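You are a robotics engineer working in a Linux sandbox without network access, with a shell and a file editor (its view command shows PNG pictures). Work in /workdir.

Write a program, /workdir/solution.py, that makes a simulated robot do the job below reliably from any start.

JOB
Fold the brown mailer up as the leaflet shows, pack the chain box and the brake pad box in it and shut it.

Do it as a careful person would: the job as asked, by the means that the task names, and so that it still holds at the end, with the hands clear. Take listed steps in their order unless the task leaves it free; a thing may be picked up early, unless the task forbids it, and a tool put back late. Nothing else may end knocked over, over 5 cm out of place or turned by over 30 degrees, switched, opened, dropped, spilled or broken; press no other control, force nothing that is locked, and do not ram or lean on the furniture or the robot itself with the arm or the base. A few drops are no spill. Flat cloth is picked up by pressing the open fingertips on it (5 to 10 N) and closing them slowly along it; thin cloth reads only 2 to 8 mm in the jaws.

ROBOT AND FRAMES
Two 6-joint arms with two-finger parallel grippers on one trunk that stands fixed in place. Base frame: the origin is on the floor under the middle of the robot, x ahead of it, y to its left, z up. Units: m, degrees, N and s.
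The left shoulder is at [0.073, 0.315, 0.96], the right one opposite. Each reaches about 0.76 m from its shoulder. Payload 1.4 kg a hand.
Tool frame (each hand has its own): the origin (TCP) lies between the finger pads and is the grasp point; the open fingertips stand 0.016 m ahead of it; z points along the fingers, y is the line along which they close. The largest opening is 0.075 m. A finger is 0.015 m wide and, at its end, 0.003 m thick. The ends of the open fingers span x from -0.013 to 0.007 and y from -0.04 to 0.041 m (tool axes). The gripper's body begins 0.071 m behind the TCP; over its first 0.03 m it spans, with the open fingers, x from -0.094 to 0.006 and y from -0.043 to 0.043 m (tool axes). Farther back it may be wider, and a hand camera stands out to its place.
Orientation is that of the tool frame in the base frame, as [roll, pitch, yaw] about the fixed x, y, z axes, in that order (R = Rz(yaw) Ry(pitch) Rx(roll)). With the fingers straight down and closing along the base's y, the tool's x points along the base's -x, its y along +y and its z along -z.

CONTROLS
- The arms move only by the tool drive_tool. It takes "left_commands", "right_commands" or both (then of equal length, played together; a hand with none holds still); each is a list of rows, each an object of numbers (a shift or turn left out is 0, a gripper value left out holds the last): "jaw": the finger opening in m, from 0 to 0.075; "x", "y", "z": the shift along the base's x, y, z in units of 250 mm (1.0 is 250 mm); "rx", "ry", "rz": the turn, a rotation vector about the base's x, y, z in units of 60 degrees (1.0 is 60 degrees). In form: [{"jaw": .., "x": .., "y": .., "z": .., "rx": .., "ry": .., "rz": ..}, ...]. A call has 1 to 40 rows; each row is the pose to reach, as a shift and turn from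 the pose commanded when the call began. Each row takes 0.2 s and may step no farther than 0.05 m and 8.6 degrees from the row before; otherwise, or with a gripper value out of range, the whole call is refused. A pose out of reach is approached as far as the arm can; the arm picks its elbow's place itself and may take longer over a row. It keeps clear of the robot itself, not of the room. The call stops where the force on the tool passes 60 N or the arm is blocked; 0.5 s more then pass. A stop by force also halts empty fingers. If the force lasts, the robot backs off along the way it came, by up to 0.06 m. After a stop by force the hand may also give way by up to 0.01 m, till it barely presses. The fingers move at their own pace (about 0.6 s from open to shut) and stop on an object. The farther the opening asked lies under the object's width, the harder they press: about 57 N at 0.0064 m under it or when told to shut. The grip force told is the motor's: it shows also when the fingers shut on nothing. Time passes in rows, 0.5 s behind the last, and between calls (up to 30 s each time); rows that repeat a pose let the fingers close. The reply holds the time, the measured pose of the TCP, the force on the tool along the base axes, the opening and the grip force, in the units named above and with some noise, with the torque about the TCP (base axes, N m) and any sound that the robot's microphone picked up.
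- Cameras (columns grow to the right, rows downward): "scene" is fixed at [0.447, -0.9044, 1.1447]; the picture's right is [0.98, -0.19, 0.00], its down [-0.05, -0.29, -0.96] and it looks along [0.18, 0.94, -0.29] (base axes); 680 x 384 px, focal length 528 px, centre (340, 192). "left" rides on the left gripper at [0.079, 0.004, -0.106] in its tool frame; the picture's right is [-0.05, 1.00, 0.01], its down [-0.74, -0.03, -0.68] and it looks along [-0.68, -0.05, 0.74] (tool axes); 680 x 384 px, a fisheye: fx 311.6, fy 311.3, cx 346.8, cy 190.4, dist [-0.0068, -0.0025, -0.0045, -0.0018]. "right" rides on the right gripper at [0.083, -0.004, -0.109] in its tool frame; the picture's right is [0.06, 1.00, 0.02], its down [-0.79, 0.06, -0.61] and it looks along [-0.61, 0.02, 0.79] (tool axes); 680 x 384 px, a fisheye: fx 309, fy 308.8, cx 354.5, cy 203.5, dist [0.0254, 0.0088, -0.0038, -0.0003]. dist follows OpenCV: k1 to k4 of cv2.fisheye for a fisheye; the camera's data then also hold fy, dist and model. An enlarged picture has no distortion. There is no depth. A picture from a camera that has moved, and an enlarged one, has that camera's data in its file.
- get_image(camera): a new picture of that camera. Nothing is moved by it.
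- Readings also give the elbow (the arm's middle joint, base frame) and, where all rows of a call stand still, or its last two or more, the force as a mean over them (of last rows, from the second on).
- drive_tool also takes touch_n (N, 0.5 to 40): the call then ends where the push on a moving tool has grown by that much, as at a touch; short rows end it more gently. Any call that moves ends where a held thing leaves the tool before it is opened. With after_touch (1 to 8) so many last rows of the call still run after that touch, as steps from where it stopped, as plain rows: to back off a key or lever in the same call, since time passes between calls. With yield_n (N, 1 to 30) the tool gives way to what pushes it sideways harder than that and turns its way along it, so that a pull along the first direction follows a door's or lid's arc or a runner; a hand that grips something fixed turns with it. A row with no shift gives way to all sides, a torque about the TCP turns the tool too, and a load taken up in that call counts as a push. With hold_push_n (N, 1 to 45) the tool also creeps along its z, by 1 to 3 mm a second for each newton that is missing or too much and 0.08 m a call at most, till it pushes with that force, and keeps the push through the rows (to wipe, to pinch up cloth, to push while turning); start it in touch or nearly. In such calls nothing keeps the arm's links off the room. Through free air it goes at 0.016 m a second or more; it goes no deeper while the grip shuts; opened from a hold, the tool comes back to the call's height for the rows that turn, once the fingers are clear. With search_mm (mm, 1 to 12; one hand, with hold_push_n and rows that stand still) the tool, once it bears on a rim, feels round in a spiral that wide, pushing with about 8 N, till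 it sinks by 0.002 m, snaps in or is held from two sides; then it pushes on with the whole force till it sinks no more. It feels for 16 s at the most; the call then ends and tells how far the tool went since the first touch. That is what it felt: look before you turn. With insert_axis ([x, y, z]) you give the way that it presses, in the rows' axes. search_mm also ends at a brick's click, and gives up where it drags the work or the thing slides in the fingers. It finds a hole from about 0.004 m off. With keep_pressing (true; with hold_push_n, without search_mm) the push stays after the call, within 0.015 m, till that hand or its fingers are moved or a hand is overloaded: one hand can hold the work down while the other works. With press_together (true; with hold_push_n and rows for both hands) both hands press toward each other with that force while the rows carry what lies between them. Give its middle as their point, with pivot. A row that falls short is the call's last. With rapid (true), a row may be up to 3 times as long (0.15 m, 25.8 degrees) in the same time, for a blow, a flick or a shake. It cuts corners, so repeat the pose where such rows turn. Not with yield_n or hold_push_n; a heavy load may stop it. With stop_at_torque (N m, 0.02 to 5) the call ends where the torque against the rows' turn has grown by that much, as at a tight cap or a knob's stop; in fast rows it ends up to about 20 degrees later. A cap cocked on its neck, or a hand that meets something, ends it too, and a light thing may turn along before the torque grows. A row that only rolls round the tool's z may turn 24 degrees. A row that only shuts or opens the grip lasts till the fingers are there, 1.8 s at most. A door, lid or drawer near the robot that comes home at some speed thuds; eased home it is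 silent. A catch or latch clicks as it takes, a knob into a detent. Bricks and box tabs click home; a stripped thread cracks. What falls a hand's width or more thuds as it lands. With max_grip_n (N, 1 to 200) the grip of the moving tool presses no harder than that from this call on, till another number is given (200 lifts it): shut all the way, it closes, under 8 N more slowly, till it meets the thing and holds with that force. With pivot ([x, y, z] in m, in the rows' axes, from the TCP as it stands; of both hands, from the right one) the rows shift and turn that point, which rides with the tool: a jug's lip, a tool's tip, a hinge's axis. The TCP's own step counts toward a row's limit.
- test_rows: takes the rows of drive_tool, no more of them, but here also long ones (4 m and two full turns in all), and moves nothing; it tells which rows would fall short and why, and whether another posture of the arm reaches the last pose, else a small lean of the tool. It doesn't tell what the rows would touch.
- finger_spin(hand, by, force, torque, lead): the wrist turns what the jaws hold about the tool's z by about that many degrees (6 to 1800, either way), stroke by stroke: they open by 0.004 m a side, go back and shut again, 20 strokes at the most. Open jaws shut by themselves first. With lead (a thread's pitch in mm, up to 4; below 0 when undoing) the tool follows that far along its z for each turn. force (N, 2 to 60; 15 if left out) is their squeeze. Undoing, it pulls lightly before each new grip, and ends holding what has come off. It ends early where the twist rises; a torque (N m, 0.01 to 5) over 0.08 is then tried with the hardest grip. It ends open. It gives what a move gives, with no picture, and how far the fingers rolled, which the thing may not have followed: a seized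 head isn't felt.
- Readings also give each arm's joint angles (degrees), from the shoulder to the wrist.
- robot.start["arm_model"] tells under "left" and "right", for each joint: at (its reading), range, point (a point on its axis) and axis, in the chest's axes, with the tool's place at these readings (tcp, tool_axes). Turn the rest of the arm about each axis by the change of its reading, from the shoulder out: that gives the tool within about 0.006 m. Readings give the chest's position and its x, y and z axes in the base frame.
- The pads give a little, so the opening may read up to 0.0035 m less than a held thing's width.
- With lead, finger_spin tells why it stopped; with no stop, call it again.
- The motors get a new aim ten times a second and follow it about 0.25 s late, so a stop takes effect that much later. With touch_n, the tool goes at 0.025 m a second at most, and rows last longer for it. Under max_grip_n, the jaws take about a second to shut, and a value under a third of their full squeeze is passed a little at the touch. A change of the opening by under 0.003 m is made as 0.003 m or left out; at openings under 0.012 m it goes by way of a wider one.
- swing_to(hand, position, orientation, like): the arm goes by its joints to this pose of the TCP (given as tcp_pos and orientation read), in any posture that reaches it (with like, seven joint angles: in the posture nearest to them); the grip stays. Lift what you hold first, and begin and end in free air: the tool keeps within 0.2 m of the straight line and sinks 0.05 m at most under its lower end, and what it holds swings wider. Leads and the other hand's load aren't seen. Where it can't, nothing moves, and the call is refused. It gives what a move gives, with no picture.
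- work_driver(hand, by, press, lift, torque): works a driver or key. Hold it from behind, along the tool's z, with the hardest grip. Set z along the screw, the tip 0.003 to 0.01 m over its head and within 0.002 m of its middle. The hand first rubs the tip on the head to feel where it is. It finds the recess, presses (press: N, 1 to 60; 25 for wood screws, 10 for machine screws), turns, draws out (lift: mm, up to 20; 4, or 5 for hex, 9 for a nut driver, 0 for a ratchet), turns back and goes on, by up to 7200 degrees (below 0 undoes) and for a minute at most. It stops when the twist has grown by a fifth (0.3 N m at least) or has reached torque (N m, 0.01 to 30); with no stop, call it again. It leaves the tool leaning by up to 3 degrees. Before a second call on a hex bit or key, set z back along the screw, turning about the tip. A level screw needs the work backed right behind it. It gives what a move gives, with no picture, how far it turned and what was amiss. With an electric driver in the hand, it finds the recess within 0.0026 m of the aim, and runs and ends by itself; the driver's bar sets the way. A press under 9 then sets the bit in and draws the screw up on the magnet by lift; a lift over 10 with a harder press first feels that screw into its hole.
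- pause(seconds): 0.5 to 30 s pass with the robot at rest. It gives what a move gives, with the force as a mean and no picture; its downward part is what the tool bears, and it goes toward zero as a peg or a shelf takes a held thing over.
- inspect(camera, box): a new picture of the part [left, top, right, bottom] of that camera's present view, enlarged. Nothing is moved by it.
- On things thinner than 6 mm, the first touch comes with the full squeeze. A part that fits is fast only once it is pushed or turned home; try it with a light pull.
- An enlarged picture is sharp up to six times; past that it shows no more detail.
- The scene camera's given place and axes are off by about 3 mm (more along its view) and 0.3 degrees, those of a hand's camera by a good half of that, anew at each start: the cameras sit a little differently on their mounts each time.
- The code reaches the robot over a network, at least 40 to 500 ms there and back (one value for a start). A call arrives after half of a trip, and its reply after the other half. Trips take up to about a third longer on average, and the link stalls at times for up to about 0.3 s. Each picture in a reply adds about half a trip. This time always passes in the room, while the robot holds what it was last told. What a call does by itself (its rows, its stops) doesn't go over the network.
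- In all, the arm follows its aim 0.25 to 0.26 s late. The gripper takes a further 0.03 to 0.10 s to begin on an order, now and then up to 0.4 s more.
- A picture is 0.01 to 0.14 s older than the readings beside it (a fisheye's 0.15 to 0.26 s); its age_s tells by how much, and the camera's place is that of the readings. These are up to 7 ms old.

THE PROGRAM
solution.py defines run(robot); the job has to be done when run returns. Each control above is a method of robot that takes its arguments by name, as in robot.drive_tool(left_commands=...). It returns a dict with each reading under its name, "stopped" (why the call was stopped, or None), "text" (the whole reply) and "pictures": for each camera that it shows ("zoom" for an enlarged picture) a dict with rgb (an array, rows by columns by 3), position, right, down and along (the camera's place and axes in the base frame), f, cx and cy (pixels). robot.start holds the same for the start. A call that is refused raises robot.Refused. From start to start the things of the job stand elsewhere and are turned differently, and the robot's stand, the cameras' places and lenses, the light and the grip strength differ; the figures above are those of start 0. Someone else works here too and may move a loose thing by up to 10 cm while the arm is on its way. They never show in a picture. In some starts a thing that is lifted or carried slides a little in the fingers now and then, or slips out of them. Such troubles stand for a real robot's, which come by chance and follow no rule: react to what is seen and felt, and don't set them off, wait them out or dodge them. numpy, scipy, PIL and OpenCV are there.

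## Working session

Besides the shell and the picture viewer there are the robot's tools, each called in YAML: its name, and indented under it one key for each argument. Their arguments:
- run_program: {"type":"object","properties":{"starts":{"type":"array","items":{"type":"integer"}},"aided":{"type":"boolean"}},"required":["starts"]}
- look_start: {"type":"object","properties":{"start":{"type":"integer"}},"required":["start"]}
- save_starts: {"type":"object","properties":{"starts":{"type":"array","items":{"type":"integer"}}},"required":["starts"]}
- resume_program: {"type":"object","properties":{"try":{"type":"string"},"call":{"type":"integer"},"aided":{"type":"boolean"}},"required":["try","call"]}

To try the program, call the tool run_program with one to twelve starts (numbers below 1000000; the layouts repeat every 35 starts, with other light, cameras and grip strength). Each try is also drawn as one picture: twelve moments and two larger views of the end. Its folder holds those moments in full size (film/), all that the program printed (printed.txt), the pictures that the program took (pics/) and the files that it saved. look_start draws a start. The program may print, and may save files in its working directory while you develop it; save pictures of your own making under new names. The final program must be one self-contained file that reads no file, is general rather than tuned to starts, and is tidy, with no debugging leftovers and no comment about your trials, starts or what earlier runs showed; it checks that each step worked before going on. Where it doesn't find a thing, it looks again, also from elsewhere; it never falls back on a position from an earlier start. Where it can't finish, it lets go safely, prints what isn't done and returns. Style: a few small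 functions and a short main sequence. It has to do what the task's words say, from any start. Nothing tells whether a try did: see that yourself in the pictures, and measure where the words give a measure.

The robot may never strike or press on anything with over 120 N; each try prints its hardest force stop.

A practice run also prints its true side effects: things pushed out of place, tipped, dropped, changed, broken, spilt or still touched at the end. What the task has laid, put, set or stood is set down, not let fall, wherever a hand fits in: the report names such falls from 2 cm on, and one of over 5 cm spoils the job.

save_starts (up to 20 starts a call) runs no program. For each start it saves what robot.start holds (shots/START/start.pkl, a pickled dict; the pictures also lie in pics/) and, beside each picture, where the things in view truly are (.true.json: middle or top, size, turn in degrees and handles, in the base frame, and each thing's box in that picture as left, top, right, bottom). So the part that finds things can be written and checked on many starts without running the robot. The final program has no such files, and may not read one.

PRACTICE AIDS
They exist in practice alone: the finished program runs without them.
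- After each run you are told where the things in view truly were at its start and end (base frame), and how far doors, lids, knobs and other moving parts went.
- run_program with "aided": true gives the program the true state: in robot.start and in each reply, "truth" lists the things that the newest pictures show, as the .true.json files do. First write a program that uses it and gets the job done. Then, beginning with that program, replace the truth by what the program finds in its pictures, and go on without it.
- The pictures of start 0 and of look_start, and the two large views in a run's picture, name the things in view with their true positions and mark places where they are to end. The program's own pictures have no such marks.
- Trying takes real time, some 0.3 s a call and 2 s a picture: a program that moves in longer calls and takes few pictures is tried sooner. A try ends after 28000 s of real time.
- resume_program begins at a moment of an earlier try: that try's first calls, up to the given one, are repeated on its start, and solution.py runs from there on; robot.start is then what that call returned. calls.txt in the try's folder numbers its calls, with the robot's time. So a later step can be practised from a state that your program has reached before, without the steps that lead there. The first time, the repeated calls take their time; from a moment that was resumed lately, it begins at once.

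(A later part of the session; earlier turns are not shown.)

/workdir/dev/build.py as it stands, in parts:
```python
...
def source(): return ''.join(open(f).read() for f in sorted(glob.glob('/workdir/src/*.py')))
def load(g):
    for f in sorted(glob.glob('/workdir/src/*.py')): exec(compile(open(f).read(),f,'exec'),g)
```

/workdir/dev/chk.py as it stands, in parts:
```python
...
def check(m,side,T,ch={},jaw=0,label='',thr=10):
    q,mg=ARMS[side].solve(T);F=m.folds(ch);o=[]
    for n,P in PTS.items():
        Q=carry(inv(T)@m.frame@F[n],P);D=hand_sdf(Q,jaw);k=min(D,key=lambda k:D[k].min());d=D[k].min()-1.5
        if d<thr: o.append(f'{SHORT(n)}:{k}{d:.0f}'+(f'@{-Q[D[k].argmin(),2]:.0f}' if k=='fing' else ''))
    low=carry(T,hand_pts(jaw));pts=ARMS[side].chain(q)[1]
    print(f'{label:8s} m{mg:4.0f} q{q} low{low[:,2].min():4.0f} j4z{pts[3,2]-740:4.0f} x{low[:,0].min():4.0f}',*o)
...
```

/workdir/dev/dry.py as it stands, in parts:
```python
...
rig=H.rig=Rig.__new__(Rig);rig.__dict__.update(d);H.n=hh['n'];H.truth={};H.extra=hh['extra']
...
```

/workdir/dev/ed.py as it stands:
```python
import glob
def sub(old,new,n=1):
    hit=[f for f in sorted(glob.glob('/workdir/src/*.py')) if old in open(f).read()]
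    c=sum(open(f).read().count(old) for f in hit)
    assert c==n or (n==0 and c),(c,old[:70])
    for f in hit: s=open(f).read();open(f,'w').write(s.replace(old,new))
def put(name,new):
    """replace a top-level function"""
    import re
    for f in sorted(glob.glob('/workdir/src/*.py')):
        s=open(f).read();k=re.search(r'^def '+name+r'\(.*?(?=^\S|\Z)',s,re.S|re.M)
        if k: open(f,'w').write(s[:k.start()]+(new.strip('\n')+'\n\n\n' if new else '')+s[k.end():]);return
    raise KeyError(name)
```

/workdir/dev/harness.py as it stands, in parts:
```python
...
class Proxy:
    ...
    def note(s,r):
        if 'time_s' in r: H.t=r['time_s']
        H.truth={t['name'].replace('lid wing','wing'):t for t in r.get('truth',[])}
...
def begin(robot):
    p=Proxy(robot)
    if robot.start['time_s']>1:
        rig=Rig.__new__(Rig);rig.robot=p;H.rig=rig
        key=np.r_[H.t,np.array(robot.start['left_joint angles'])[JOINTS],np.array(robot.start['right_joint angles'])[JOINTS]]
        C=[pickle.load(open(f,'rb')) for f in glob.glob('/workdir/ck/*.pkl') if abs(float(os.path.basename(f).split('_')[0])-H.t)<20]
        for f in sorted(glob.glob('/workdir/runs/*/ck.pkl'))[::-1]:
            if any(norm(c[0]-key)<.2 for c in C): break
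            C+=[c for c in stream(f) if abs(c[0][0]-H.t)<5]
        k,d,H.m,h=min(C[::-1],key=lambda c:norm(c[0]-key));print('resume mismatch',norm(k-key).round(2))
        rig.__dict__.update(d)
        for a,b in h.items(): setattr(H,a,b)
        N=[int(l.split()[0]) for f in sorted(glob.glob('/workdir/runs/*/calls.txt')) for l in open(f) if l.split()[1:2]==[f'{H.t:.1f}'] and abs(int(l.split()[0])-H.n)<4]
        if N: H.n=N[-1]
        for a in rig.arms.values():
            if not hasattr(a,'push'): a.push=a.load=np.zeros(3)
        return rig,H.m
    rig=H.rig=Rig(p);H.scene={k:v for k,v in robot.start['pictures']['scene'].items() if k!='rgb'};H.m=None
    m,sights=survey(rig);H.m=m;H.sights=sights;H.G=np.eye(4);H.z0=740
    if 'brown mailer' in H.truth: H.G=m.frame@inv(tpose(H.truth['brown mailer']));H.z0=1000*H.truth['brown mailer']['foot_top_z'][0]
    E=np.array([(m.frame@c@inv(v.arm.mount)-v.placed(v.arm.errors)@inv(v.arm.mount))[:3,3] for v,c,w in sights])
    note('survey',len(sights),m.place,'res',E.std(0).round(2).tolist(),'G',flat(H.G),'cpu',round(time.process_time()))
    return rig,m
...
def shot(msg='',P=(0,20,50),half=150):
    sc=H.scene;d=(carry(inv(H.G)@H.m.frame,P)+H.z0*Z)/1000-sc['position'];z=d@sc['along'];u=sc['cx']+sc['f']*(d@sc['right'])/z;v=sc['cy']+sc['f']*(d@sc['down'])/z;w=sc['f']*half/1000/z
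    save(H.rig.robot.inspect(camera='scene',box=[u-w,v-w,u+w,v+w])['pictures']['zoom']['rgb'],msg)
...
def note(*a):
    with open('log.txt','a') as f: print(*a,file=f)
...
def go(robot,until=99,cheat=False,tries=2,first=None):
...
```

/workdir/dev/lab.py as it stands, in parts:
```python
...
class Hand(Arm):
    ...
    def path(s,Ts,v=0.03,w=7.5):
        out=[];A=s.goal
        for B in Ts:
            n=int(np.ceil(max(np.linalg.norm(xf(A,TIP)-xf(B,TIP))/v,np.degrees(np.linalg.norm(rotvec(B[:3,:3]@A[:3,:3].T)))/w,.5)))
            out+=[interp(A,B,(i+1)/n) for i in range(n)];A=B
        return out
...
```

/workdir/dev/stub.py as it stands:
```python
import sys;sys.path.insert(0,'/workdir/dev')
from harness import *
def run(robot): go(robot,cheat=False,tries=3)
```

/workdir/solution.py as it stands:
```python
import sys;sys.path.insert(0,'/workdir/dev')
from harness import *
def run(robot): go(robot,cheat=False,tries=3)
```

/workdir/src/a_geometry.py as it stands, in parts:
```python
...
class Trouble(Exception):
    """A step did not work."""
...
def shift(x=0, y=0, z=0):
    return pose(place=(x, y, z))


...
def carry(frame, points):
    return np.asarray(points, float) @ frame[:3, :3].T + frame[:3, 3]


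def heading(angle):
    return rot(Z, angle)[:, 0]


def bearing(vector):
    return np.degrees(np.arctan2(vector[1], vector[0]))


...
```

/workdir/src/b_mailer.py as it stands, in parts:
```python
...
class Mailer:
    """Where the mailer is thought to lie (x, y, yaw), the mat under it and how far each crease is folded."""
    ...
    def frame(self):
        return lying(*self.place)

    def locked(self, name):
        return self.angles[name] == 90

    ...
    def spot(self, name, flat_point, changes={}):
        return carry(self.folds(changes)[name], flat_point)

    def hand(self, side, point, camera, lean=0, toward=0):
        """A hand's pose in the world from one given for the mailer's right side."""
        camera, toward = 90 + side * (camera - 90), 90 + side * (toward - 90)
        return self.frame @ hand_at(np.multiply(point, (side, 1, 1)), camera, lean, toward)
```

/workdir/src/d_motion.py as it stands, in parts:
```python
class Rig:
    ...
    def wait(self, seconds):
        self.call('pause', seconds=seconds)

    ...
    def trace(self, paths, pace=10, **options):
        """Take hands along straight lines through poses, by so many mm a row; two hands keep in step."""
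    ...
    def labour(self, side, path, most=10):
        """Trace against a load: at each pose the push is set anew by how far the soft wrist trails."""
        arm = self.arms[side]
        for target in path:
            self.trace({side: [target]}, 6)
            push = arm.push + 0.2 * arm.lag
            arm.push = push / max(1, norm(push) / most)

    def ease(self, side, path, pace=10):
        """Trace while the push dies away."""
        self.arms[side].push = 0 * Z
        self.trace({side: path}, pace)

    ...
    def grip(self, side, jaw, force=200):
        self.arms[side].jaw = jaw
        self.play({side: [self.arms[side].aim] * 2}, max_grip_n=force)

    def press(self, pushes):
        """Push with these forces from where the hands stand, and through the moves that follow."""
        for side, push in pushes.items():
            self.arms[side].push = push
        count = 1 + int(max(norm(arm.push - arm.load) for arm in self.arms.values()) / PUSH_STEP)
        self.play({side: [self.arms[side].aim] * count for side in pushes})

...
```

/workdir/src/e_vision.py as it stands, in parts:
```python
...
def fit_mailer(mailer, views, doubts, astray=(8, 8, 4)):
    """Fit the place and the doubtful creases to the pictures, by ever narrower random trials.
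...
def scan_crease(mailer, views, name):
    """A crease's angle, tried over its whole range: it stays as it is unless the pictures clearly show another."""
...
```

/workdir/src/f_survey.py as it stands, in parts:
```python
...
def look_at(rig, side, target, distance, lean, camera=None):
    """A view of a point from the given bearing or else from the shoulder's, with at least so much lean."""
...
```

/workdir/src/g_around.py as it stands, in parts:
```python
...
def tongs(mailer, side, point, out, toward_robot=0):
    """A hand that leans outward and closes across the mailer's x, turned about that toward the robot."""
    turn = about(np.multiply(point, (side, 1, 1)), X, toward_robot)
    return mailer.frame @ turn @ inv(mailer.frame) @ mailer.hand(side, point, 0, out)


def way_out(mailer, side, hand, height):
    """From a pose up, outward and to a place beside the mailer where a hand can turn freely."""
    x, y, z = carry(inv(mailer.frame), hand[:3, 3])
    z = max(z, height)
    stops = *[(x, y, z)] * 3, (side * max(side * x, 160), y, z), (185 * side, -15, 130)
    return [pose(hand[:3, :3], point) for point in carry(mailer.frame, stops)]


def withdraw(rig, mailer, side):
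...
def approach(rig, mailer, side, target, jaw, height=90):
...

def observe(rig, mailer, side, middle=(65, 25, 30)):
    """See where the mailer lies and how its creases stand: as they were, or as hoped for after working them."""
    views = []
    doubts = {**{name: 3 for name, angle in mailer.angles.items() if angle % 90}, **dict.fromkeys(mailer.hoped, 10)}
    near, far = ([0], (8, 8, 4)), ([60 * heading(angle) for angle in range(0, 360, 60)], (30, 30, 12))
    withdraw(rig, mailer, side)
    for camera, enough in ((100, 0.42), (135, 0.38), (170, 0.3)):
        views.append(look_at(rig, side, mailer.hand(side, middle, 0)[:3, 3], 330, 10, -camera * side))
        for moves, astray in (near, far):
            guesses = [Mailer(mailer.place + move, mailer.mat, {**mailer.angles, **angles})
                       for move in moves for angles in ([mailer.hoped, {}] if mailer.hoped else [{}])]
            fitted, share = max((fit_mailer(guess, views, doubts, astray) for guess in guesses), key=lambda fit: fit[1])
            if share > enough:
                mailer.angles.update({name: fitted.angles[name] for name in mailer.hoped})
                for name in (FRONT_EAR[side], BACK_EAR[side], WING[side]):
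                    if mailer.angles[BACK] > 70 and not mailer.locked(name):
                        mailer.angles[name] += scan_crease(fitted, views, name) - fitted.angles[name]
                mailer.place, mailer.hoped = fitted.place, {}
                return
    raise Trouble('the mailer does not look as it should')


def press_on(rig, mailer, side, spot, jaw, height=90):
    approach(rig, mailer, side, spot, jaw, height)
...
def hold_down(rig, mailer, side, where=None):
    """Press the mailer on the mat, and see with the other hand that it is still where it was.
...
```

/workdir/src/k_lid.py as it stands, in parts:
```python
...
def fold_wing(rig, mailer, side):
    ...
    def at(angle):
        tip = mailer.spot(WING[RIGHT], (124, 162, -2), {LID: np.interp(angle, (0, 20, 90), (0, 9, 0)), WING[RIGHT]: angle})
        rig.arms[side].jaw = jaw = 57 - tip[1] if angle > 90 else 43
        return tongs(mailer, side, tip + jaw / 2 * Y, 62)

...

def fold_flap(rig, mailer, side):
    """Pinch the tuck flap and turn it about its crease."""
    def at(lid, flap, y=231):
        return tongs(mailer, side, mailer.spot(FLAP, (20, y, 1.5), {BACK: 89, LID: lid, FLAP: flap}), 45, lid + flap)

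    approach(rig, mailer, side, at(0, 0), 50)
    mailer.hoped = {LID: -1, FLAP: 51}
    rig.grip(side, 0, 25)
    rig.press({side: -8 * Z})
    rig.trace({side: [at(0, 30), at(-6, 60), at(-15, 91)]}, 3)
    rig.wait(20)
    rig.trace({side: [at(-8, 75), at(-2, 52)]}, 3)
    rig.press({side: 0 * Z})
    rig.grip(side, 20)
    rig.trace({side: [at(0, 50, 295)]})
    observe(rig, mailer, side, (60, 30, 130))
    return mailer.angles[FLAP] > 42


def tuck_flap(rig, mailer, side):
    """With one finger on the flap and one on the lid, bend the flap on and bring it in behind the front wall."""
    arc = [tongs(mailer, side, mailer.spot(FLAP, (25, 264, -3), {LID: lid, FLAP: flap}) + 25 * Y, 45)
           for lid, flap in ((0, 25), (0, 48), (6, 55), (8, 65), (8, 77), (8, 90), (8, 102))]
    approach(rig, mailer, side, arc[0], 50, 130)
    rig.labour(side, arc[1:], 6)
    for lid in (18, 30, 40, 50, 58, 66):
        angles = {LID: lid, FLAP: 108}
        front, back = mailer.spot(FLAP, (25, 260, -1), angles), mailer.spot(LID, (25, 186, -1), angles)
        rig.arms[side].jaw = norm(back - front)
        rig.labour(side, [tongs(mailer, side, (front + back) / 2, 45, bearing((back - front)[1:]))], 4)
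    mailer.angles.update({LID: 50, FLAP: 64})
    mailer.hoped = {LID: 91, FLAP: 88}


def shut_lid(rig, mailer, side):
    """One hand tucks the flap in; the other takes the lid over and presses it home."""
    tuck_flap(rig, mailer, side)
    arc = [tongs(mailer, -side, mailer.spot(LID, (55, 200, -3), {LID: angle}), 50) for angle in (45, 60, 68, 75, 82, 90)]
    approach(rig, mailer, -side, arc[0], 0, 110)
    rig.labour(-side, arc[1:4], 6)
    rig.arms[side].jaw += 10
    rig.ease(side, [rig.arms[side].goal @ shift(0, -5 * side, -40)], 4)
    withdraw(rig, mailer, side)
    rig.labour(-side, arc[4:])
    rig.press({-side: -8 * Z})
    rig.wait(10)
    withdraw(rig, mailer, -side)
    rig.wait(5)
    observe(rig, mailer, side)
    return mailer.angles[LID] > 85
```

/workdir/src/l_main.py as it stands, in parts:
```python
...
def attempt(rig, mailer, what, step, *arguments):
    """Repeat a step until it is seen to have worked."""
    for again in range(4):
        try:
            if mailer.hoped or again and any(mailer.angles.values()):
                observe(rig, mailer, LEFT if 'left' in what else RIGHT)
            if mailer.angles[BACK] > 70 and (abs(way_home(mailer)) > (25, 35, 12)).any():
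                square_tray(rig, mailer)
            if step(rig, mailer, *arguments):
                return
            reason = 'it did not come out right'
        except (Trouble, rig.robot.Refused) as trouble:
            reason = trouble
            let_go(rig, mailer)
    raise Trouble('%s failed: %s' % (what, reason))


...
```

```bash
cd /workdir/dev; cp -r ../src ../old/src_077b; python - <<'E'
from ed import *
put('fold_flap','''
def on_flap(mailer, side, lid, flap, y):
    return tongs(mailer, side, mailer.spot(FLAP, (20, y, CARD / 2), {BACK: 89, LID: lid, FLAP: flap}), 45, min(lid + flap, 76))


def fold_flap(rig, mailer, side):
    """Pinch the tuck flap and turn it about its crease."""
    def at(lid, flap, y=231):
        return on_flap(mailer, side, lid, flap, y)

    hold_down(rig, mailer, -side)
    approach(rig, mailer, side, at(mailer.angles[LID], mailer.angles[FLAP]), 50)
    mailer.hoped = {LID: -3, FLAP: 51}
    rig.grip(side, 0, 25)
    rig.arms[side].push = 3 * mailer.frame[:3, 1] - 8 * Z
    rig.trace({side: [at(-4, 10), at(-6, 30), at(-10, 60), at(-15, 91)]}, 3)
    rig.wait(20)
    rig.ease(side, [at(-8, 75), at(0, 52)], 3)
    rig.grip(side, 20)
    rig.trace({side: [at(0, 50, 295)]})
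    withdraw(rig, mailer, side)
    withdraw(rig, mailer, -side)
    observe(rig, mailer, side, (60, 30, 130))
    return mailer.angles[FLAP] > 42


def stand_lid(rig, mailer, side):
    """Stand a lid that hangs over the tray up again, with its flap between the open fingers."""
    arc = [on_flap(mailer, side, lid, mailer.angles[FLAP], 250) for lid in np.linspace(mailer.angles[LID], -8, 7)]
    approach(rig, mailer, side, arc[0], 70)
    mailer.hoped = {LID: 0, FLAP: mailer.angles[FLAP]}
    rig.arms[side].jaw = 40
    rig.trace({side: arc[1:4]}, 5)
    rig.arms[side].jaw = 14
    rig.labour(side, arc[4:], 4)
    rig.press({side: 0 * Z})
    rig.grip(side, 50)
    observe(rig, mailer, side, (60, 30, 130))
''')
put('tuck_flap','''
def tuck_flap(rig, mailer, side):
    """With one finger on the flap and one on the lid, bend the flap on and bring it in behind the front wall.

    The finger on the lid presses low down, so that the two together hardly push the tray along the mat.
    """
    arc = [tongs(mailer, side, mailer.spot(FLAP, (25, 264, -3), {LID: lid, FLAP: flap}) + 25 * Y, 45)
           for lid, flap in ((0, 25), (0, 48), (6, 55), (8, 65), (8, 77), (8, 90), (8, 102))]
    approach(rig, mailer, side, arc[0], 50, 130)
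    mailer.hoped = {LID: 91, FLAP: 88}
    rig.labour(side, arc[1:], 6)
    for lid in (16, 26, 35, 43, 49, 54, 58, 62, 66):
        angles = {LID: lid, FLAP: min(95 + lid, 115)}
        front, back = mailer.spot(FLAP, (25, 263, -1), angles), mailer.spot(LID, (25, max(200 - lid, 161), -1), angles)
        rig.arms[side].jaw = norm(back - front)
        rig.labour(side, [tongs(mailer, side, (front + back) / 2, 42, bearing((back - front)[1:]))], 6)
''')
put('shut_lid','''
def shut_lid(rig, mailer, side):
    """One hand tucks the flap in; the other takes the lid over and presses it home."""
    if mailer.angles[LID] < 62:
        if mailer.angles[FLAP] < 42 and not fold_flap(rig, mailer, side):
            return False
        tuck_flap(rig, mailer, side)
    arc = [tongs(mailer, -side, mailer.spot(LID, (55, 200, -3), {LID: angle}), 50) for angle in (45, 60, 68, 75, 82, 90)]
    approach(rig, mailer, -side, arc[0], 0, 110)
    mailer.hoped = {LID: 91, FLAP: 88}
    rig.labour(-side, arc[1:4], 6)
    if side in rig.came_in:
        rig.arms[side].jaw += 10
        rig.ease(side, [rig.arms[side].goal @ shift(0, -5 * side, -50)], 4)
        withdraw(rig, mailer, side)
    rig.labour(-side, arc[4:])
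    rig.press({-side: -8 * Z})
    rig.wait(10)
    withdraw(rig, mailer, -side)
    rig.wait(5)
    observe(rig, mailer, side)
    return mailer.angles[LID] > 83
''')
sub("""            if mailer.angles[BACK] > 70 and (abs(way""","""            if 14 < mailer.angles[LID] < 62:
                stand_lid(rig, mailer, RIGHT)
            if mailer.angles[BACK] > 70 and mailer.angles[LID] <= 14 and (abs(way""")
put('observe','''
def observe(rig, mailer, side, middle=(65, 25, 30)):
    """See where the mailer lies and how its creases stand: as they were, or as hoped for after working them."""
    views, states = [], [mailer.hoped, {}] if mailer.hoped else [{}]
    if LID in mailer.hoped:
        states += [{**state, LID: angle} for state in states for angle in (30, 55)]
    doubts = {**{name: 3 for name, angle in mailer.angles.items() if angle % 90}, **dict.fromkeys(mailer.hoped, 10)}
    near, far = ([0], (8, 8, 4)), ([60 * heading(angle) for angle in range(0, 360, 60)], (30, 30, 12))
    withdraw(rig, mailer, side)
    for camera, enough in ((100, 0.42), (135, 0.38), (170, 0.3)):
        views.append(look_at(rig, side, mailer.hand(side, middle, 0)[:3, 3], 330, 10, -camera * side))
        for moves, astray in (near, far):
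            guesses = [Mailer(mailer.place + move, mailer.mat, {**mailer.angles, **state}) for move in moves for state in states]
            fitted, share = max((fit_mailer(guess, views, doubts, astray) for guess in guesses), key=lambda fit: fit[1])
            if share > enough + 0.25 * (FLAP in mailer.hoped):
                mailer.angles.update({name: fitted.angles[name] for name in mailer.hoped})
                for name in (FRONT_EAR[side], BACK_EAR[side], WING[side]):
                    if mailer.angles[BACK] > 70 and not mailer.locked(name):
                        mailer.angles[name] += scan_crease(fitted, views, name) - fitted.angles[name]
                mailer.place, mailer.hoped = fitted.place, {}
                return
    raise Trouble('the mailer does not look as it should')
''')
sub("(124, 162, -2)","(122, 162, -2)")
E
python - <<'E'
from chk import *
for place in ((412,0,-90),(437,30,-80),(390,-30,-100)):
  m=Mailer(place);m.angles.update({n:90 for n in PANELS if n not in(FLOOR,LID,FLAP)});m.angles[WING[1]]=m.angles[WING[-1]]=94
  for lid in (16,35,43,66):
    a={LID:lid,FLAP:min(95+lid,115)};f,b=m.spot(FLAP,(25,263,-1),a),m.spot(LID,(25,max(200-lid,161),-1),a);j=norm(b-f);T=tongs(m,1,(f+b)/2,42,bearing((b-f)[1:]))
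    check(m,1,T,a,j,f'{lid} j{j:.0f} b{bearing((b-f)[1:]):.0f}',14)
  for d in (15,30,50): check(m,1,T@shift(0,-5*d/50,-d),a,j+10,f'out{d}')
  print(carry(inv(m.frame),(T@shift(0,-5,-50))[:3,3]))
  for w in way_out(m,1,T@shift(0,-5,-50),130)[2:4]: check(m,1,w,a,j+10,'way')
  for lid,fl in ((55,50),(55,65),(35,0),(25,60),(-8,60)): check(m,1,on_flap(m,1,lid,fl,250),{LID:lid,FLAP:fl},70 if lid>30 else 14,f's{lid},{fl}')
E
cp stub.py ../solution.py; python dry.py 077_start14/566; python dry.py 077_start9/652;  python dry.py 077_start12/588
```

```text
16 j49 b-14 m  33 q[ 25.  40.  75.  55.  46. -56.] low 158 j4z 371 x 392 l:fing0@-1 tf:fing-0@0
35 j58 b-10 m  46 q[ 26.  35.  90.  40.  48. -55.] low 133 j4z 347 x 369 l:fing-1@-1 tf:fing0@-1
43 j61 b-4 m  49 q[ 27.  31.  99.  30.  51. -54.] low 123 j4z 337 x 359 l:fing-1@-0 tf:fing0@-1
66 j61 b19 m  48 q[ 33.  21. 127.  -8.  64. -55.] low  97 j4z 290 x 306 fw:fing5@12 l:fing-1@-0 tf:fing0@-1
out15    m  47 q[ 32.  18. 128.  -5.  63. -56.] low 107 j4z 302 x 304 fw:fing5@-3 tf:fing7@-2
out30    m  47 q[ 31.  15. 128.  -2.  63. -57.] low 118 j4z 313 x 302 tf:fing9@-2
out50    m  46 q[ 29.  11. 129.   2.  61. -59.] low 133 j4z 328 x 299
[ 58. -21. 112.]
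way      m  48 q[ 29.   9. 127.   6.  61. -59.] low 151 j4z 347 x 299
way      m  41 q[ 11.   3. 132.  18.  52. -77.] low 151 j4z 354 x 299
s55,50   m -14 q[  53.   41.  161. -102.   97.  -78.] low  74 j4z 170 x 152
s55,65   m -16 q[  53.   43.  160. -104.   96.  -78.] low  67 j4z 163 x 155
s35,0    m  42 q[ 37.   2. 133.  -8.  71. -58.] low 174 j4z 353 x 260
s25,60   m   6 q[ 46.  25. 157. -82.  90. -80.] low 134 j4z 214 x 193 tf:fing-1@46
s-8,60   m  43 q[ 34.  11. 132. -27.  74. -69.] low 184 j4z 319 x 294 tf:fing3@0
16 j49 b-14 m   8 q[ 27.  61.  37.  80.  46. -67.] low 158 j4z 372 x 431 l:fing0@-1 tf:fing-0@0
35 j58 b-10 m  29 q[ 28.  50.  63.  59.  47. -66.] low 133 j4z 349 x 406 l:fing-1@-1 tf:fing0@-1
43 j61 b-4 m  41 q[ 28.  44.  76.  47.  49. -65.] low 123 j4z 340 x 392 l:fing-1@-0 tf:fing0@-1
66 j61 b19 m  53 q[ 32.  30. 112.   4.  57. -65.] low  97 j4z 294 x 340 fw:fing5@12 l:fing-1@-0 tf:fing0@-1
out15    m  52 q[ 31.  27. 112.   6.  57. -66.] low 107 j4z 306 x 335 fw:fing5@-3 tf:fing7@-2
out30    m  50 q[ 29.  25. 113.   9.  56. -68.] low 118 j4z 317 x 335 tf:fing9@-2
out50    m  49 q[ 28.  22. 113.  12.  55. -69.] low 133 j4z 333 x 334
[ 58. -21. 112.]
way      m  49 q[ 28.  20. 111.  16.  55. -69.] low 151 j4z 351 x 334
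way      m  30 q[ 12.  19. 112.  29.  48. -88.] low 151 j4z 357 x 352
s55,50   m  -7 q[ 44.  40. 155. -95.  78. -82.] low  74 j4z 170 x 202
s55,65   m  -9 q[ 43.  42. 154. -97.  78. -82.] low  67 j4z 163 x 205
s35,0    m  51 q[ 34.  12. 121.  -2.  61. -67.] low 174 j4z 357 x 309
s25,60   m  12 q[ 39.  28. 148. -76.  73. -82.] low 134 j4z 214 x 242 tf:fing-1@46
s-8,60   m  43 q[ 32.  20. 119. -21.  63. -75.] low 184 j4z 322 x 344 tf:fing3@0
16 j49 b-14 m  46 q[ 22.  27.  97.  40.  48. -46.] low 158 j4z 369 x 357 l:fing0@-1 tf:fing-0@0
35 j58 b-10 m  49 q[ 24.  23. 109.  27.  51. -44.] low 133 j4z 344 x 335 l:fing-1@-1 tf:fing0@-1
43 j61 b-4 m  53 q[ 26.  20. 116.  18.  55. -44.] low 123 j4z 334 x 324 l:fing-1@-0 tf:fing0@-1
66 j61 b19 m  36 q[ 35.  14. 139. -16.  72. -45.] low  97 j4z 287 x 262 fw:fing5@12 l:fing-1@-0 tf:fing0@-1
out15    m  35 q[ 34.  10. 140. -13.  71. -46.] low 107 j4z 298 x 258 fw:fing5@-3 tf:fing7@-2
out30    m  34 q[ 33.   6. 141.  -9.  70. -47.] low 118 j4z 310 x 254 tf:fing9@-2
out50    m  34 q[ 31.   1. 141.  -5.  69. -48.] low 133 j4z 325 x 249
[ 58. -21. 112.]
way      m  36 q[ 31.  -1. 139.   0.  69. -48.] low 151 j4z 344 x 249
way      m  28 q[ 10. -13. 147.  13.  57. -67.] low 151 j4z 350 x 231
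s55,50   m -16 q[  63.   41.  164. -104.  116.  -74.] low  74 j4z 172 x 113
s55,65   m -18 q[  62.   44.  163. -106.  116.  -75.] low  67 j4z 165 x 115
s35,0    m  34 q[ 41.  -6. 141. -10.  82. -50.] low 174 j4z 352 x 215
s25,60   m   3 q[ 53.  22. 162. -85. 107. -76.] low 134 j4z 215 x 153 tf:fing-1@46
s-8,60   m  33 q[ 36.   3. 142. -30.  84. -63.] low 184 j4z 318 x 249 tf:fing3@0
reached S19 @642
fold_wing:20 l low:fing-7
fold_flap:39 r rw:body-12
fold_flap:41 r rw:body-9
fold_flap:45 l low:fing-7
shut_lid:86 r tf:body-25 rw:body-9
shut_lid:88 l lw:fing-10
shut_lid:90 l tf:body-6
shut_lid:93 r rw:body-5
shut_lid:95 l tf:body-6
shut_lid:98 l lw:fing-9
calls 642
reached S19 @666
calls 666
reached S19 @639
fold_flap:39 r tf:body-8
fold_flap:41 r tf:body-7
fold_flap:45 l low:fing-7
shut_lid:86 r J3-10 tf:body-25 rw:body-3
shut_lid:88 l lw:fing-10
shut_lid:90 l tf:body-6
shut_lid:94 r rw:fing-7
shut_lid:95 l tf:body-6
shut_lid:98 l lw:fing-9
calls 639
```

```bash
cd /workdir/dev; python - <<'E'
from chk import *
for place in ((412,0,-90),(460,30,-80),(390,-30,-100)):
  m=Mailer(place);m.angles.update({n:90 for n in PANELS if n not in(FLOOR,LID,FLAP)});m.angles[WING[1]]=m.angles[WING[-1]]=94
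  for out in (68,78):
    for lid,fl,x in ((55,55,160),(55,55,50),(35,0,50),(25,55,50),(-8,55,50),(-8,0,50)):
      a={LID:lid,FLAP:fl};check(m,1,tongs(m,1,m.spot(FLAP,(x,250,1.5),a),out,min(lid+fl,90)),a,50 if lid>30 else 20,f'{out} {lid},{fl}',6)
    check(m,1,way_out(m,1,tongs(m,1,(0,0,0),out,90),90)[-1],{LID:55,FLAP:55},50,'beside')
E
```

```text
68 55,55 m -55 q[  -4.   70.  163. -143.   18.  -90.] low  68 j4z 115 x 201
68 55,55 m -46 q[  28.   65.  159. -134.   50.  -90.] low  68 j4z 114 x 201
68 35,0  m  31 q[ 20.   6. 144. -30.  37. -62.] low 130 j4z 302 x 287
68 25,55 m -10 q[ 24.  33. 159. -98.  45. -84.] low 126 j4z 189 x 243
68 -8,55 m  34 q[ 17.  16. 133. -35.  36. -70.] low 151 j4z 295 x 344
68 -8,0  m  21 q[ 12.  37.  80.  41.  23. -57.] low 144 j4z 375 x 445
beside   m -35 q[  -9.   56.  157. -123.   13.  -91.] low  84 j4z 130 x 244
78 55,55 m -42 q[  -8.   63.  158. -130.    4.  -91.] low  68 j4z 116 x 234
78 55,55 m -40 q[  21.   62.  156. -128.   33.  -90.] low  68 j4z 113 x 234
78 35,0  m  23 q[ 16.  14. 145. -46.  25. -57.] low 108 j4z 270 x 292
78 25,55 m  -8 q[ 18.  36. 154. -96.  30. -83.] low 124 j4z 182 x 275
78 -8,55 m  21 q[ 13.  23. 132. -45.  23. -66.] low 133 j4z 269 x 350
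78 -8,0  m  12 q[ 10.  34.  92.  16.  14. -45.] low 117 j4z 338 x 444
beside   m -51 q[-12.  36. 135.  20.  -0. 169.] low  84 j4z 201 x 277
68 55,55 m -22 q[  -1.   57.  143. -110.   11.  -90.] low  68 j4z 113 x 310
68 55,55 m -23 q[  21.   57.  143. -111.   33.  -90.] low  68 j4z 113 x 291
68 35,0  m  25 q[ 18.  21. 120. -11.  27. -75.] low 130 j4z 313 x 352
68 25,55 m   8 q[ 19.  37. 139. -80.  31. -86.] low 126 j4z 191 x 333
68 -8,55 m  25 q[ 17.  30. 108. -16.  27. -79.] low 151 j4z 304 x 408
68 -8,0  m-108 q[ 16.  84. -11.  95.  21. -70.] low 144 j4z 373 x 515
beside   m  -9 q[ -4.  53. 134. -97.   8. -90.] low  84 j4z 129 x 357
78 55,55 m -18 q[ -3.  65.  97. 106.   1.  92.] low  68 j4z 116 x 333
78 55,55 m -17 q[  17.   57.  138. -105.   19.  -89.] low  68 j4z 112 x 313
78 35,0  m  13 q[ 15.  27. 119. -18.  15. -73.] low 108 j4z 287 x 360
78 25,55 m  11 q[ 16.  40. 132. -77.  18. -86.] low 124 j4z 185 x 347
78 -8,55 m  13 q[ 15.  36. 104. -21.  15. -77.] low 133 j4z 282 x 418
78 -8,0  m -92 q[ 14.  78.   8.  82.  11. -70.] low 117 j4z 351 x 514
beside   m -31 q[ -6.  69.  81. 119.   4.  91.] low  84 j4z 130 x 380
68 55,55 m -92 q[ -4. 100. 171. 180.  28. -90.] low  68 j4z 117 x 124
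68 55,55 m -65 q[  38.   76.  166. -153.   70.  -90.] low  68 j4z 115 x 143
68 35,0  m  17 q[ 22.  -6. 158. -38.  48. -54.] low 130 j4z 295 x 232
68 25,55 m -25 q[  29.   36.  171. -113.   61.  -82.] low 126 j4z 188 x 184
68 -8,55 m  27 q[ 16.   5. 148. -43.  45. -64.] low 151 j4z 289 x 285
68 -8,0  m  24 q[  8.  21. 106.  20.  26. -45.] low 144 j4z 368 x 401
beside   m -66 q[ -15.   75.  170. -154.   17.  -91.] low  84 j4z 132 x 162
78 55,55 m -76 q[ -13.   86.  169. -164.    9.  -91.] low  68 j4z 117 x 152
78 55,55 m -60 q[  27.   74.  165. -148.   49.  -90.] low  68 j4z 114 x 171
78 35,0  m  15 q[ 17.   5. 160. -58.  35. -50.] low 108 j4z 263 x 248
78 25,55 m -24 q[  20.   38.  167. -112.   42.  -82.] low 124 j4z 181 x 212
78 -8,55 m  27 q[ 11.  13. 148. -57.  31. -61.] low 133 j4z 263 x 307
78 -8,0  m  16 q[  6.  21. 117.  -8.  18. -30.] low 117 j4z 326 x 399
beside   m -44 q[ -20.   62.  167. -132.    2.  -96.] low  84 j4z 138 x 190
```

```bash
cd /workdir/dev; python - <<'E'
from ed import *
put('on_flap','')
sub("        return on_flap(mailer, side, lid, flap, y)","        return tongs(mailer, side, mailer.spot(FLAP, (20, y, 1.5), {BACK: 89, LID: lid, FLAP: flap}), 45, lid + flap)")
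put('stand_lid','''
def stand_lid(rig, mailer, side):
    """Stand a lid that hangs over the tray up again, with a finger's pad against the edge of its flap."""
    def at(lid):
        turn = np.clip(lid, 5, 48)
        return tongs(mailer, side, mailer.spot(FLAP, (20, 277, CARD), {LID: lid}) + rot(X, turn) @ (0, 37, -18), 40, turn)

    approach(rig, mailer, side, at(mailer.angles[LID] + 7), 75)
    mailer.hoped = {LID: 0, FLAP: mailer.angles[FLAP]}
    rig.labour(side, map(at, np.linspace(mailer.angles[LID], -8, 8)), 4)
    rig.ease(side, [at(8)], 4)
    rig.trace({side: [rig.arms[side].goal @ shift(z=-45)]})
    observe(rig, mailer, side, (60, 30, 130))
''')
E
python - <<'E'
from chk import *
for place in ((412,0,-90),(460,30,-80),(390,-30,-100)):
  m=Mailer(place);m.angles.update({n:90 for n in PANELS if n not in(FLOOR,LID,FLAP)});m.angles[WING[1]]=m.angles[WING[-1]]=94
  for lid,fl,d in ((55,55,7),(55,68,7),(55,0,7),(25,55,0),(-8,55,0),(-8,0,0),(0,65,8)):
      a={LID:lid,FLAP:fl};t=np.clip(lid+d,5,48);T=tongs(m,1,m.spot(FLAP,(20,277,3),{**a,LID:lid+d})+rot(X,t)@(0,37,-18),40,t);check(m,1,T,a,75,f'{lid},{fl} z{T[2,3]:.0f}',16)
E
```

```text
55,55 z102 m  24 q[ 48.  14. 151. -46.  89. -60.] low  88 j4z 253 x 196 l:fing7@1 tf:fing8@2
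55,68 z92 m  24 q[ 47.  18. 151. -48.  88. -60.] low  77 j4z 243 x 203 fw:fing9@-5 l:fing3@1 tf:fing5@9
55,0 z154 m  27 q[ 48.   1. 148. -29.  89. -60.] low 139 j4z 306 x 195
25,55 z166 m  56 q[ 35.   9. 119.   8.  70. -56.] low 181 j4z 376 x 296 tf:fing-0@30
-8,55 z190 m  40 q[ 26.  34.  73.  48.  56. -58.] low 218 j4z 428 x 409 tf:fing0@30
-8,0 z208 m  24 q[ 24.  48.  44.  64.  55. -61.] low 236 j4z 447 x 457 tf:fing-3@5
0,65 z170 m  54 q[ 29.  24.  93.  34.  59. -56.] low 197 j4z 404 x 363 l:fing8@-2 tf:fing8@-0
55,55 z102 m  36 q[ 39.  22. 139. -39.  73. -70.] low  88 j4z 255 x 269 l:fing7@1 tf:fing8@2
55,68 z92 m  37 q[ 38.  25. 138. -41.  73. -70.] low  77 j4z 245 x 276 fw:fing9@-5 l:fing3@1 tf:fing5@9
55,0 z154 m  39 q[ 39.  11. 136. -25.  73. -70.] low 139 j4z 307 x 268
25,55 z166 m  51 q[ 32.  23. 100.  18.  61. -67.] low 181 j4z 380 x 356 tf:fing-0@30
-8,55 z190 m-106 q[ 27.  65.  16.  80.  53. -69.] low 218 j4z 427 x 457 tf:fing0@30
-8,0 z208 m-153 q[ 25.  64.  19.  78.  52. -70.] low 236 j4z 426 x 504 tf:fing-3@5
0,65 z170 m  36 q[ 29.  42.  63.  52.  54. -67.] low 197 j4z 408 x 412 l:fing8@-2 tf:fing8@-0
55,55 z102 m  19 q[ 55.  11. 156. -46. 104. -51.] low  88 j4z 255 x 155 l:fing7@1 tf:fing8@2
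55,68 z92 m  19 q[ 53.  14. 156. -49. 103. -52.] low  77 j4z 244 x 162 fw:fing9@-5 l:fing3@1 tf:fing5@9
55,0 z154 m  23 q[ 55.  -4. 152. -27. 104. -51.] low 139 j4z 307 x 154
25,55 z166 m  46 q[ 37.   1. 129.   4.  78. -47.] low 181 j4z 374 x 254 tf:fing-0@30
-8,55 z190 m  51 q[ 24.  21.  93.  37.  60. -50.] low 218 j4z 425 x 381 tf:fing0@30
-8,0 z208 m  40 q[ 20.  30.  75.  48.  58. -54.] low 236 j4z 444 x 428 tf:fing-3@5
0,65 z170 m  62 q[ 28.  13. 109.  25.  64. -47.] low 197 j4z 401 x 335 l:fing8@-2 tf:fing8@-0
```

```bash
cd /workdir/dev; cat build.py; python - <<'E'
from ed import *
sub("np.clip(lid, 5, 48)","np.clip(lid, 20, 48)")
E
cat >> harness.py <<'E'
def layout(robot):
    return min(range(35),key=lambda n:norm(np.subtract(pickle.load(open(f'/workdir/shots/{n}/start.pkl','rb'))['pictures']['scene']['position'],robot.start['pictures']['scene']['position'])))
def sabotage(name,old,new):
    """the first call of a function runs with a changed source"""
    good=globals()[name];s=re.search(r'^def '+name+r'\(.*?(?=^\S)',build.source(),re.S|re.M)[0];assert old in s
    g={};exec(s.replace(old,new),globals(),g);used=[]
    def once(*a):
        if used: return good(*a)
        used.append(1);note('  SABOTAGE',name);return g[name](*a)
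    globals()[name]=once
    STEPS[:]=[(w,once if f is good else f,*a) for w,f,*a in STEPS]
E
cat > ../solution.py <<'E'
import sys;sys.path.insert(0,'/workdir/dev')
from harness import *
def run(robot):
    n=layout(robot) if robot else 15
    if n in (15,16): sabotage('tuck_flap','min(95 + lid, 115)','88')
    go(robot,cheat=False,tries=3)
E
python - <<'E'
import pickle,numpy as np
P=np.array([pickle.load(open(f'/workdir/shots/{n}/start.pkl','rb'))['pictures']['scene']['position'] for n in range(35)])
D=np.linalg.norm(P[:,None]-P,axis=2)+np.eye(35);print(D.min())
E
python dry.py 077_start14/566
```

```text
import glob
def source(): return ''.join(open(f).read() for f in sorted(glob.glob('/workdir/src/*.py')))
def load(g):
    for f in sorted(glob.glob('/workdir/src/*.py')): exec(compile(open(f).read(),f,'exec'),g)
0.03717109091753968
reached S19 @642
fold_wing:20 l low:fing-7
fold_flap:35 r rw:body-12
fold_flap:37 r rw:body-9
fold_flap:41 l low:fing-7
shut_lid:82 r J3-16 limit-5 tf:body-25 rw:body-9
shut_lid:84 l lw:fing-10
shut_lid:86 l tf:body-6
shut_lid:89 r rw:body-5
shut_lid:90 r tf:fing-10
shut_lid:91 l tf:body-6
shut_lid:94 l lw:fing-9
calls 642
```

run_program:
  starts: [3,8,9,12,15,16,17,18,19,20,21,22]
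  aided: true

```text
start 3: the program ran to its end; ended at 1260 s after 640 calls; force stops 0; side effects: none; picture: runs/078_start3/film.png
truly, at the start (base frame, m): brown mailer middle [0.366, 0.126, 0.748], turned -100.0 degrees; chain box middle [0.318, 0.404, 0.756], turned 24.0 degrees; brown mailer inside top [0.37, 0.125, 0.75], turned -100.0 degrees; brake pad box middle [0.391, -0.164, 0.755], turned 44.0 degrees; brown mailer right front ear middle [0.264, 0.028, 0.748], turned to -0.0 degrees (shut 90.0, open 0.0); brown mailer right wall top middle [0.339, -0.032, 0.748], turned to 0.0 degrees (shut 90.0, open 0.0); brown mailer right inner wall middle [0.333, -0.065, 0.748], turned to 0.0 degrees (shut 90.0, open 0.0); brown mailer right outer wall middle [0.345, 0.003, 0.748], turned to -0.0 degrees (shut 90.0, open 0.0); brown mailer right back ear middle [0.43, 0.0, 0.748], turned to 0.0 degrees (shut 90.0, open 0.0); brown mailer left front ear middle [0.303, 0.252, 0.748], turned to -0.0 degrees (shut 90.0, open 0.0); brown mailer front wall middle [0.282, 0.14, 0.748], turned to 0.0 degrees (shut 90.0, open 0.0); brown mailer left outer wall middle [0.387, 0.249, 0.748], turned to -0.0 degrees (shut 90.0, open 0.0); brown mailer left wall top middle [0.393, 0.283, 0.748], turned to 0.0 degrees (shut 90.0, open 0.0); brown mailer left inner wall middle [0.399, 0.317, 0.748], turned to 0.0 degrees (shut 90.0, open 0.0); brown mailer back wall middle [0.451, 0.111, 0.748], turned to -0.0 degrees (shut 90.0, open 0.0); brown mailer left back ear middle [0.468, 0.224, 0.748], turned to 0.0 degrees (shut 90.0, open 0.0)
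truly, at the end (base frame, m): brown mailer middle [0.404, -0.007, 0.748], turned -83.0 degrees; chain box middle [0.421, -0.005, 0.759], turned -84.0 degrees; brown mailer inside top [0.408, -0.006, 0.75], turned -83.0 degrees; brake pad box middle [0.419, -0.002, 0.777], turned 96.0 degrees; brown mailer left wall top middle [0.393, 0.083, 0.812], turned to 80.9 degrees (shut 90.0, open 0.0); brown mailer left lid wing middle [0.392, 0.073, 0.795], turned to 94.4 degrees (shut 90.0, open 0.0); brown mailer left outer wall middle [0.392, 0.086, 0.78], turned to 89.6 degrees (shut 90.0, open 0.0); brown mailer right wall top middle [0.415, -0.096, 0.812], turned to 86.4 degrees (shut 90.0, open 0.0); brown mailer right lid wing middle [0.412, -0.087, 0.795], turned to 93.3 degrees (shut 90.0, open 0.0); brown mailer right outer wall middle [0.416, -0.099, 0.78], turned to 89.6 degrees (shut 90.0, open 0.0); brown mailer right inner wall middle [0.415, -0.092, 0.781], turned to 92.9 degrees (shut 90.0, open 0.0); brown mailer lid middle [0.405, -0.007, 0.818], turned to 81.7 degrees (shut 90.0, open 0.0); brown mailer tuck flap middle [0.353, -0.013, 0.797], turned to 96.9 degrees (shut 90.0, open 0.0); brown mailer back wall middle [0.457, 0.0, 0.78], turned to 91.0 degrees (shut 90.0, open 0.0); brown mailer front wall middle [0.35, -0.013, 0.78], turned to 89.2 degrees (shut 90.0, open 0.0); club jersey middle [0.77, -0.328, 0.782], its own corners (two of the hem, then the upper outer ends) [[0.69, -0.332, 0.749], [0.763, -0.306, 0.748], [0.797, -0.424, 0.748], [0.702, -0.262, 0.75]], the middle of its top edge [0.867, -0.37, 0.748], 17% lying open
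truly, parts that move: brown mailer right front ear turns from 90 (shut) to 0 (open) degrees: -0 at the start, -8.7 to 143.7 on the way, 89.5 at the end; brown mailer right wall top turns from 90 (shut) to 0 (open) degrees: 0 at the start, -0.3 to 98.3 on the way, 86.4 at the end; brown mailer right inner wall turns from 90 (shut) to 0 (open) degrees: 0 at the start, 0 to 111.8 on the way, 92.9 at the end; brown mailer right outer wall turns from 90 (shut) to 0 (open) degrees: -0 at the start, -0 to 91.2 on the way, 89.6 at the end; brown mailer right back ear turns from 90 (shut) to 0 (open) degrees: 0 at the start, -10.4 to 137.8 on the way, 89.5 at the end; brown mailer left front ear turns from 90 (shut) to 0 (open) degrees: -0 at the start, -8.7 to 142.9 on the way, 89.5 at the end; brown mailer front wall turns from 90 (shut) to 0 (open) degrees: 0 at the start, 0 to 139.1 on the way, 89.2 at the end; brown mailer left outer wall turns from 90 (shut) to 0 (open) degrees: -0 at the start, -1.7 to 90.4 on the way, 89.6 at the end
reached S19 @640

start 8: the program ran to its end; ended at 1462 s after 722 calls; force stops 0; side effects: none; picture: runs/078_start8/film.png
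truly, at the start (base frame, m): brown mailer middle [0.462, 0.122, 0.732], turned -120.0 degrees; chain box middle [0.503, 0.391, 0.74], turned 71.0 degrees; brown mailer inside top [0.465, 0.12, 0.733], turned -120.0 degrees; brake pad box middle [0.515, -0.239, 0.739], turned 27.0 degrees; brown mailer left front ear middle [0.447, 0.263, 0.732], turned to -0.0 degrees (shut 90.0, open 0.0)
truly, at the end (base frame, m): brown mailer middle [0.379, -0.001, 0.732], turned -63.0 degrees; chain box middle [0.396, 0.004, 0.743], turned -66.0 degrees; brown mailer inside top [0.382, 0.001, 0.733], turned -63.0 degrees; brake pad box middle [0.387, 0.007, 0.761], turned 117.0 degrees; brown mailer left wall top middle [0.337, 0.079, 0.795], turned to 80.7 degrees (shut 90.0, open 0.0); brown mailer left lid wing middle [0.34, 0.069, 0.781], turned to 95.2 degrees (shut 90.0, open 0.0); brown mailer left outer wall middle [0.336, 0.082, 0.764], turned to 89.6 degrees (shut 90.0, open 0.0); brown mailer left inner wall middle [0.339, 0.076, 0.765], turned to 98.5 degrees (shut 90.0, open 0.0); brown mailer right wall top middle [0.42, -0.081, 0.796], turned to 76.9 degrees (shut 90.0, open 0.0); brown mailer right lid wing middle [0.413, -0.073, 0.781], turned to 95.6 degrees (shut 90.0, open 0.0); brown mailer right inner wall middle [0.418, -0.078, 0.765], turned to 102.3 degrees (shut 90.0, open 0.0); brown mailer right outer wall middle [0.422, -0.084, 0.764], turned to 89.7 degrees (shut 90.0, open 0.0); brown mailer lid middle [0.38, 0.0, 0.803], turned to 79.9 degrees (shut 90.0, open 0.0); brown mailer tuck flap middle [0.334, -0.024, 0.784], turned to 98.2 degrees (shut 90.0, open 0.0); brown mailer front wall middle [0.33, -0.026, 0.763], turned to 89.4 degrees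 (shut 90.0, open 0.0); brown mailer back wall middle [0.426, 0.024, 0.764], turned to 90.8 degrees (shut 90.0, open 0.0)
truly, parts that move: brown mailer left front ear turns from 90 (shut) to 0 (open) degrees: -0 at the start, -12.1 to 141.5 on the way, 89.5 at the end; brown mailer right outer wall turns from 90 (shut) to 0 (open) degrees: -0 at the start, -0 to 93.2 on the way, 89.7 at the end; brown mailer right front ear turns from 90 (shut) to 0 (open) degrees: -0 at the start, -12.1 to 143.6 on the way, 89.5 at the end; brown mailer front wall turns from 90 (shut) to 0 (open) degrees: 0 at the start, 0 to 140.8 on the way, 89.4 at the end; brown mailer right wall top turns from 90 (shut) to 0 (open) degrees: 0 at the start, -0.2 to 80.3 on the way, 76.9 at the end; brown mailer right back ear turns from 90 (shut) to 0 (open) degrees: 0 at the start, -7.5 to 139.4 on the way, 89.5 at the end; brown mailer right inner wall turns from 90 (shut) to 0 (open) degrees: 0 at the start, 0 to 111.5 on the way, 102.3 at the end; brown mailer back wall turns from 90 (shut) to 0 (open) degrees: -0 at the start, -0 to 139.9 on the way, 90.8 at the end
reached S19 @722

start 9: the program ran to its end; ended at 1412 s after 616 calls; force stops 0; side effects: none; picture: runs/078_start9/film.png
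truly, at the start (base frame, m): brown mailer middle [0.423, -0.014, 0.733], turned -59.0 degrees; chain box middle [0.365, 0.384, 0.741], turned 170.0 degrees; brown mailer inside top [0.426, -0.012, 0.735], turned -59.0 degrees; brake pad box middle [0.393, -0.225, 0.74], turned -36.0 degrees; brown mailer left inner wall middle [0.322, 0.152, 0.733], turned to 0.0 degrees (shut 90.0, open 0.0); brown mailer left wall top middle [0.34, 0.122, 0.733], turned to 0.0 degrees (shut 90.0, open 0.0); brown mailer left outer wall middle [0.358, 0.093, 0.733], turned to -0.0 degrees (shut 90.0, open 0.0); brown mailer front wall middle [0.35, -0.058, 0.733], turned to 0.0 degrees (shut 90.0, open 0.0); brown mailer left back ear middle [0.435, 0.127, 0.733], turned to 0.0 degrees (shut 90.0, open 0.0); brown mailer right front ear middle [0.41, -0.155, 0.733], turned to -0.0 degrees (shut 90.0, open 0.0); brown mailer left front ear middle [0.292, 0.039, 0.733], turned to -0.0 degrees (shut 90.0, open 0.0); brown mailer left lid wing middle [0.513, 0.164, 0.733], turned to 0.0 degrees (shut 90.0, open 0.0); brown mailer right outer wall middle [0.488, -0.121, 0.733], turned to -0.0 degrees (shut 90.0, open 0.0); brown mailer back wall middle [0.496, 0.031, 0.733], turned to -0.0 degrees (shut 90.0, open 0.0); brown mailer right wall top middle [0.506, -0.151, 0.733], turned to 0.0 degrees (shut 90.0, open 0.0); brown mailer lid middle [0.568, 0.074, 0.733], turned to -0.0 degrees (shut 90.0, open 0.0)
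truly, at the end (base frame, m): brown mailer middle [0.402, -0.001, 0.733], turned -91.0 degrees; chain box middle [0.418, 0.003, 0.744], turned 88.0 degrees; brown mailer inside top [0.406, -0.001, 0.735], turned -91.0 degrees; brake pad box middle [0.41, 0.0, 0.762], turned 90.0 degrees; brown mailer left wall top middle [0.403, 0.09, 0.797], turned to 80.8 degrees (shut 90.0, open 0.0); brown mailer left outer wall middle [0.403, 0.093, 0.765], turned to 89.6 degrees (shut 90.0, open 0.0); brown mailer left inner wall middle [0.403, 0.086, 0.766], turned to 98.4 degrees (shut 90.0, open 0.0); brown mailer left lid wing middle [0.404, 0.079, 0.771], turned to 95.1 degrees (shut 90.0, open 0.0); brown mailer right wall top middle [0.401, -0.091, 0.797], turned to 80.4 degrees (shut 90.0, open 0.0); brown mailer right lid wing middle [0.402, -0.081, 0.771], turned to 93.1 degrees (shut 90.0, open 0.0); brown mailer right outer wall middle [0.401, -0.094, 0.765], turned to 89.6 degrees (shut 90.0, open 0.0); brown mailer right inner wall middle [0.401, -0.087, 0.766], turned to 98.8 degrees (shut 90.0, open 0.0); brown mailer lid middle [0.402, -0.001, 0.794], turned to 91.5 degrees (shut 90.0, open 0.0); brown mailer tuck flap middle [0.351, 0.0, 0.763], turned to 88.1 degrees (shut 90.0, open 0.0); brown mailer front wall middle [0.348, 0.0, 0.764], turned to 89.3 degrees (shut 90.0, open 0.0); brown mailer back wall middle [0.455, -0.001, 0.765], turned to 91.1 degrees (shut 90.0, open 0.0)
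truly, parts that move: brown mailer left inner wall turns from 90 (shut) to 0 (open) degrees: 0 at the start, 0 to 103.8 on the way, 98.4 at the end; brown mailer left wall top turns from 90 (shut) to 0 (open) degrees: 0 at the start, 0 to 99.6 on the way, 80.8 at the end; brown mailer left outer wall turns from 90 (shut) to 0 (open) degrees: -0 at the start, -1.6 to 90.4 on the way, 89.6 at the end; brown mailer front wall turns from 90 (shut) to 0 (open) degrees: 0 at the start, 0 to 144.2 on the way, 89.3 at the end; brown mailer left back ear turns from 90 (shut) to 0 (open) degrees: 0 at the start, -12.1 to 138.3 on the way, 89.5 at the end; brown mailer right front ear turns from 90 (shut) to 0 (open) degrees: -0 at the start, -21.7 to 144.4 on the way, 89.5 at the end; brown mailer left front ear turns from 90 (shut) to 0 (open) degrees: -0 at the start, -21.7 to 145 on the way, 89.5 at the end; brown mailer left lid wing turns from 90 (shut) to 0 (open) degrees: 0 at the start, 0 to 159.6 on the way, 95.1 at the end
reached S19 @616

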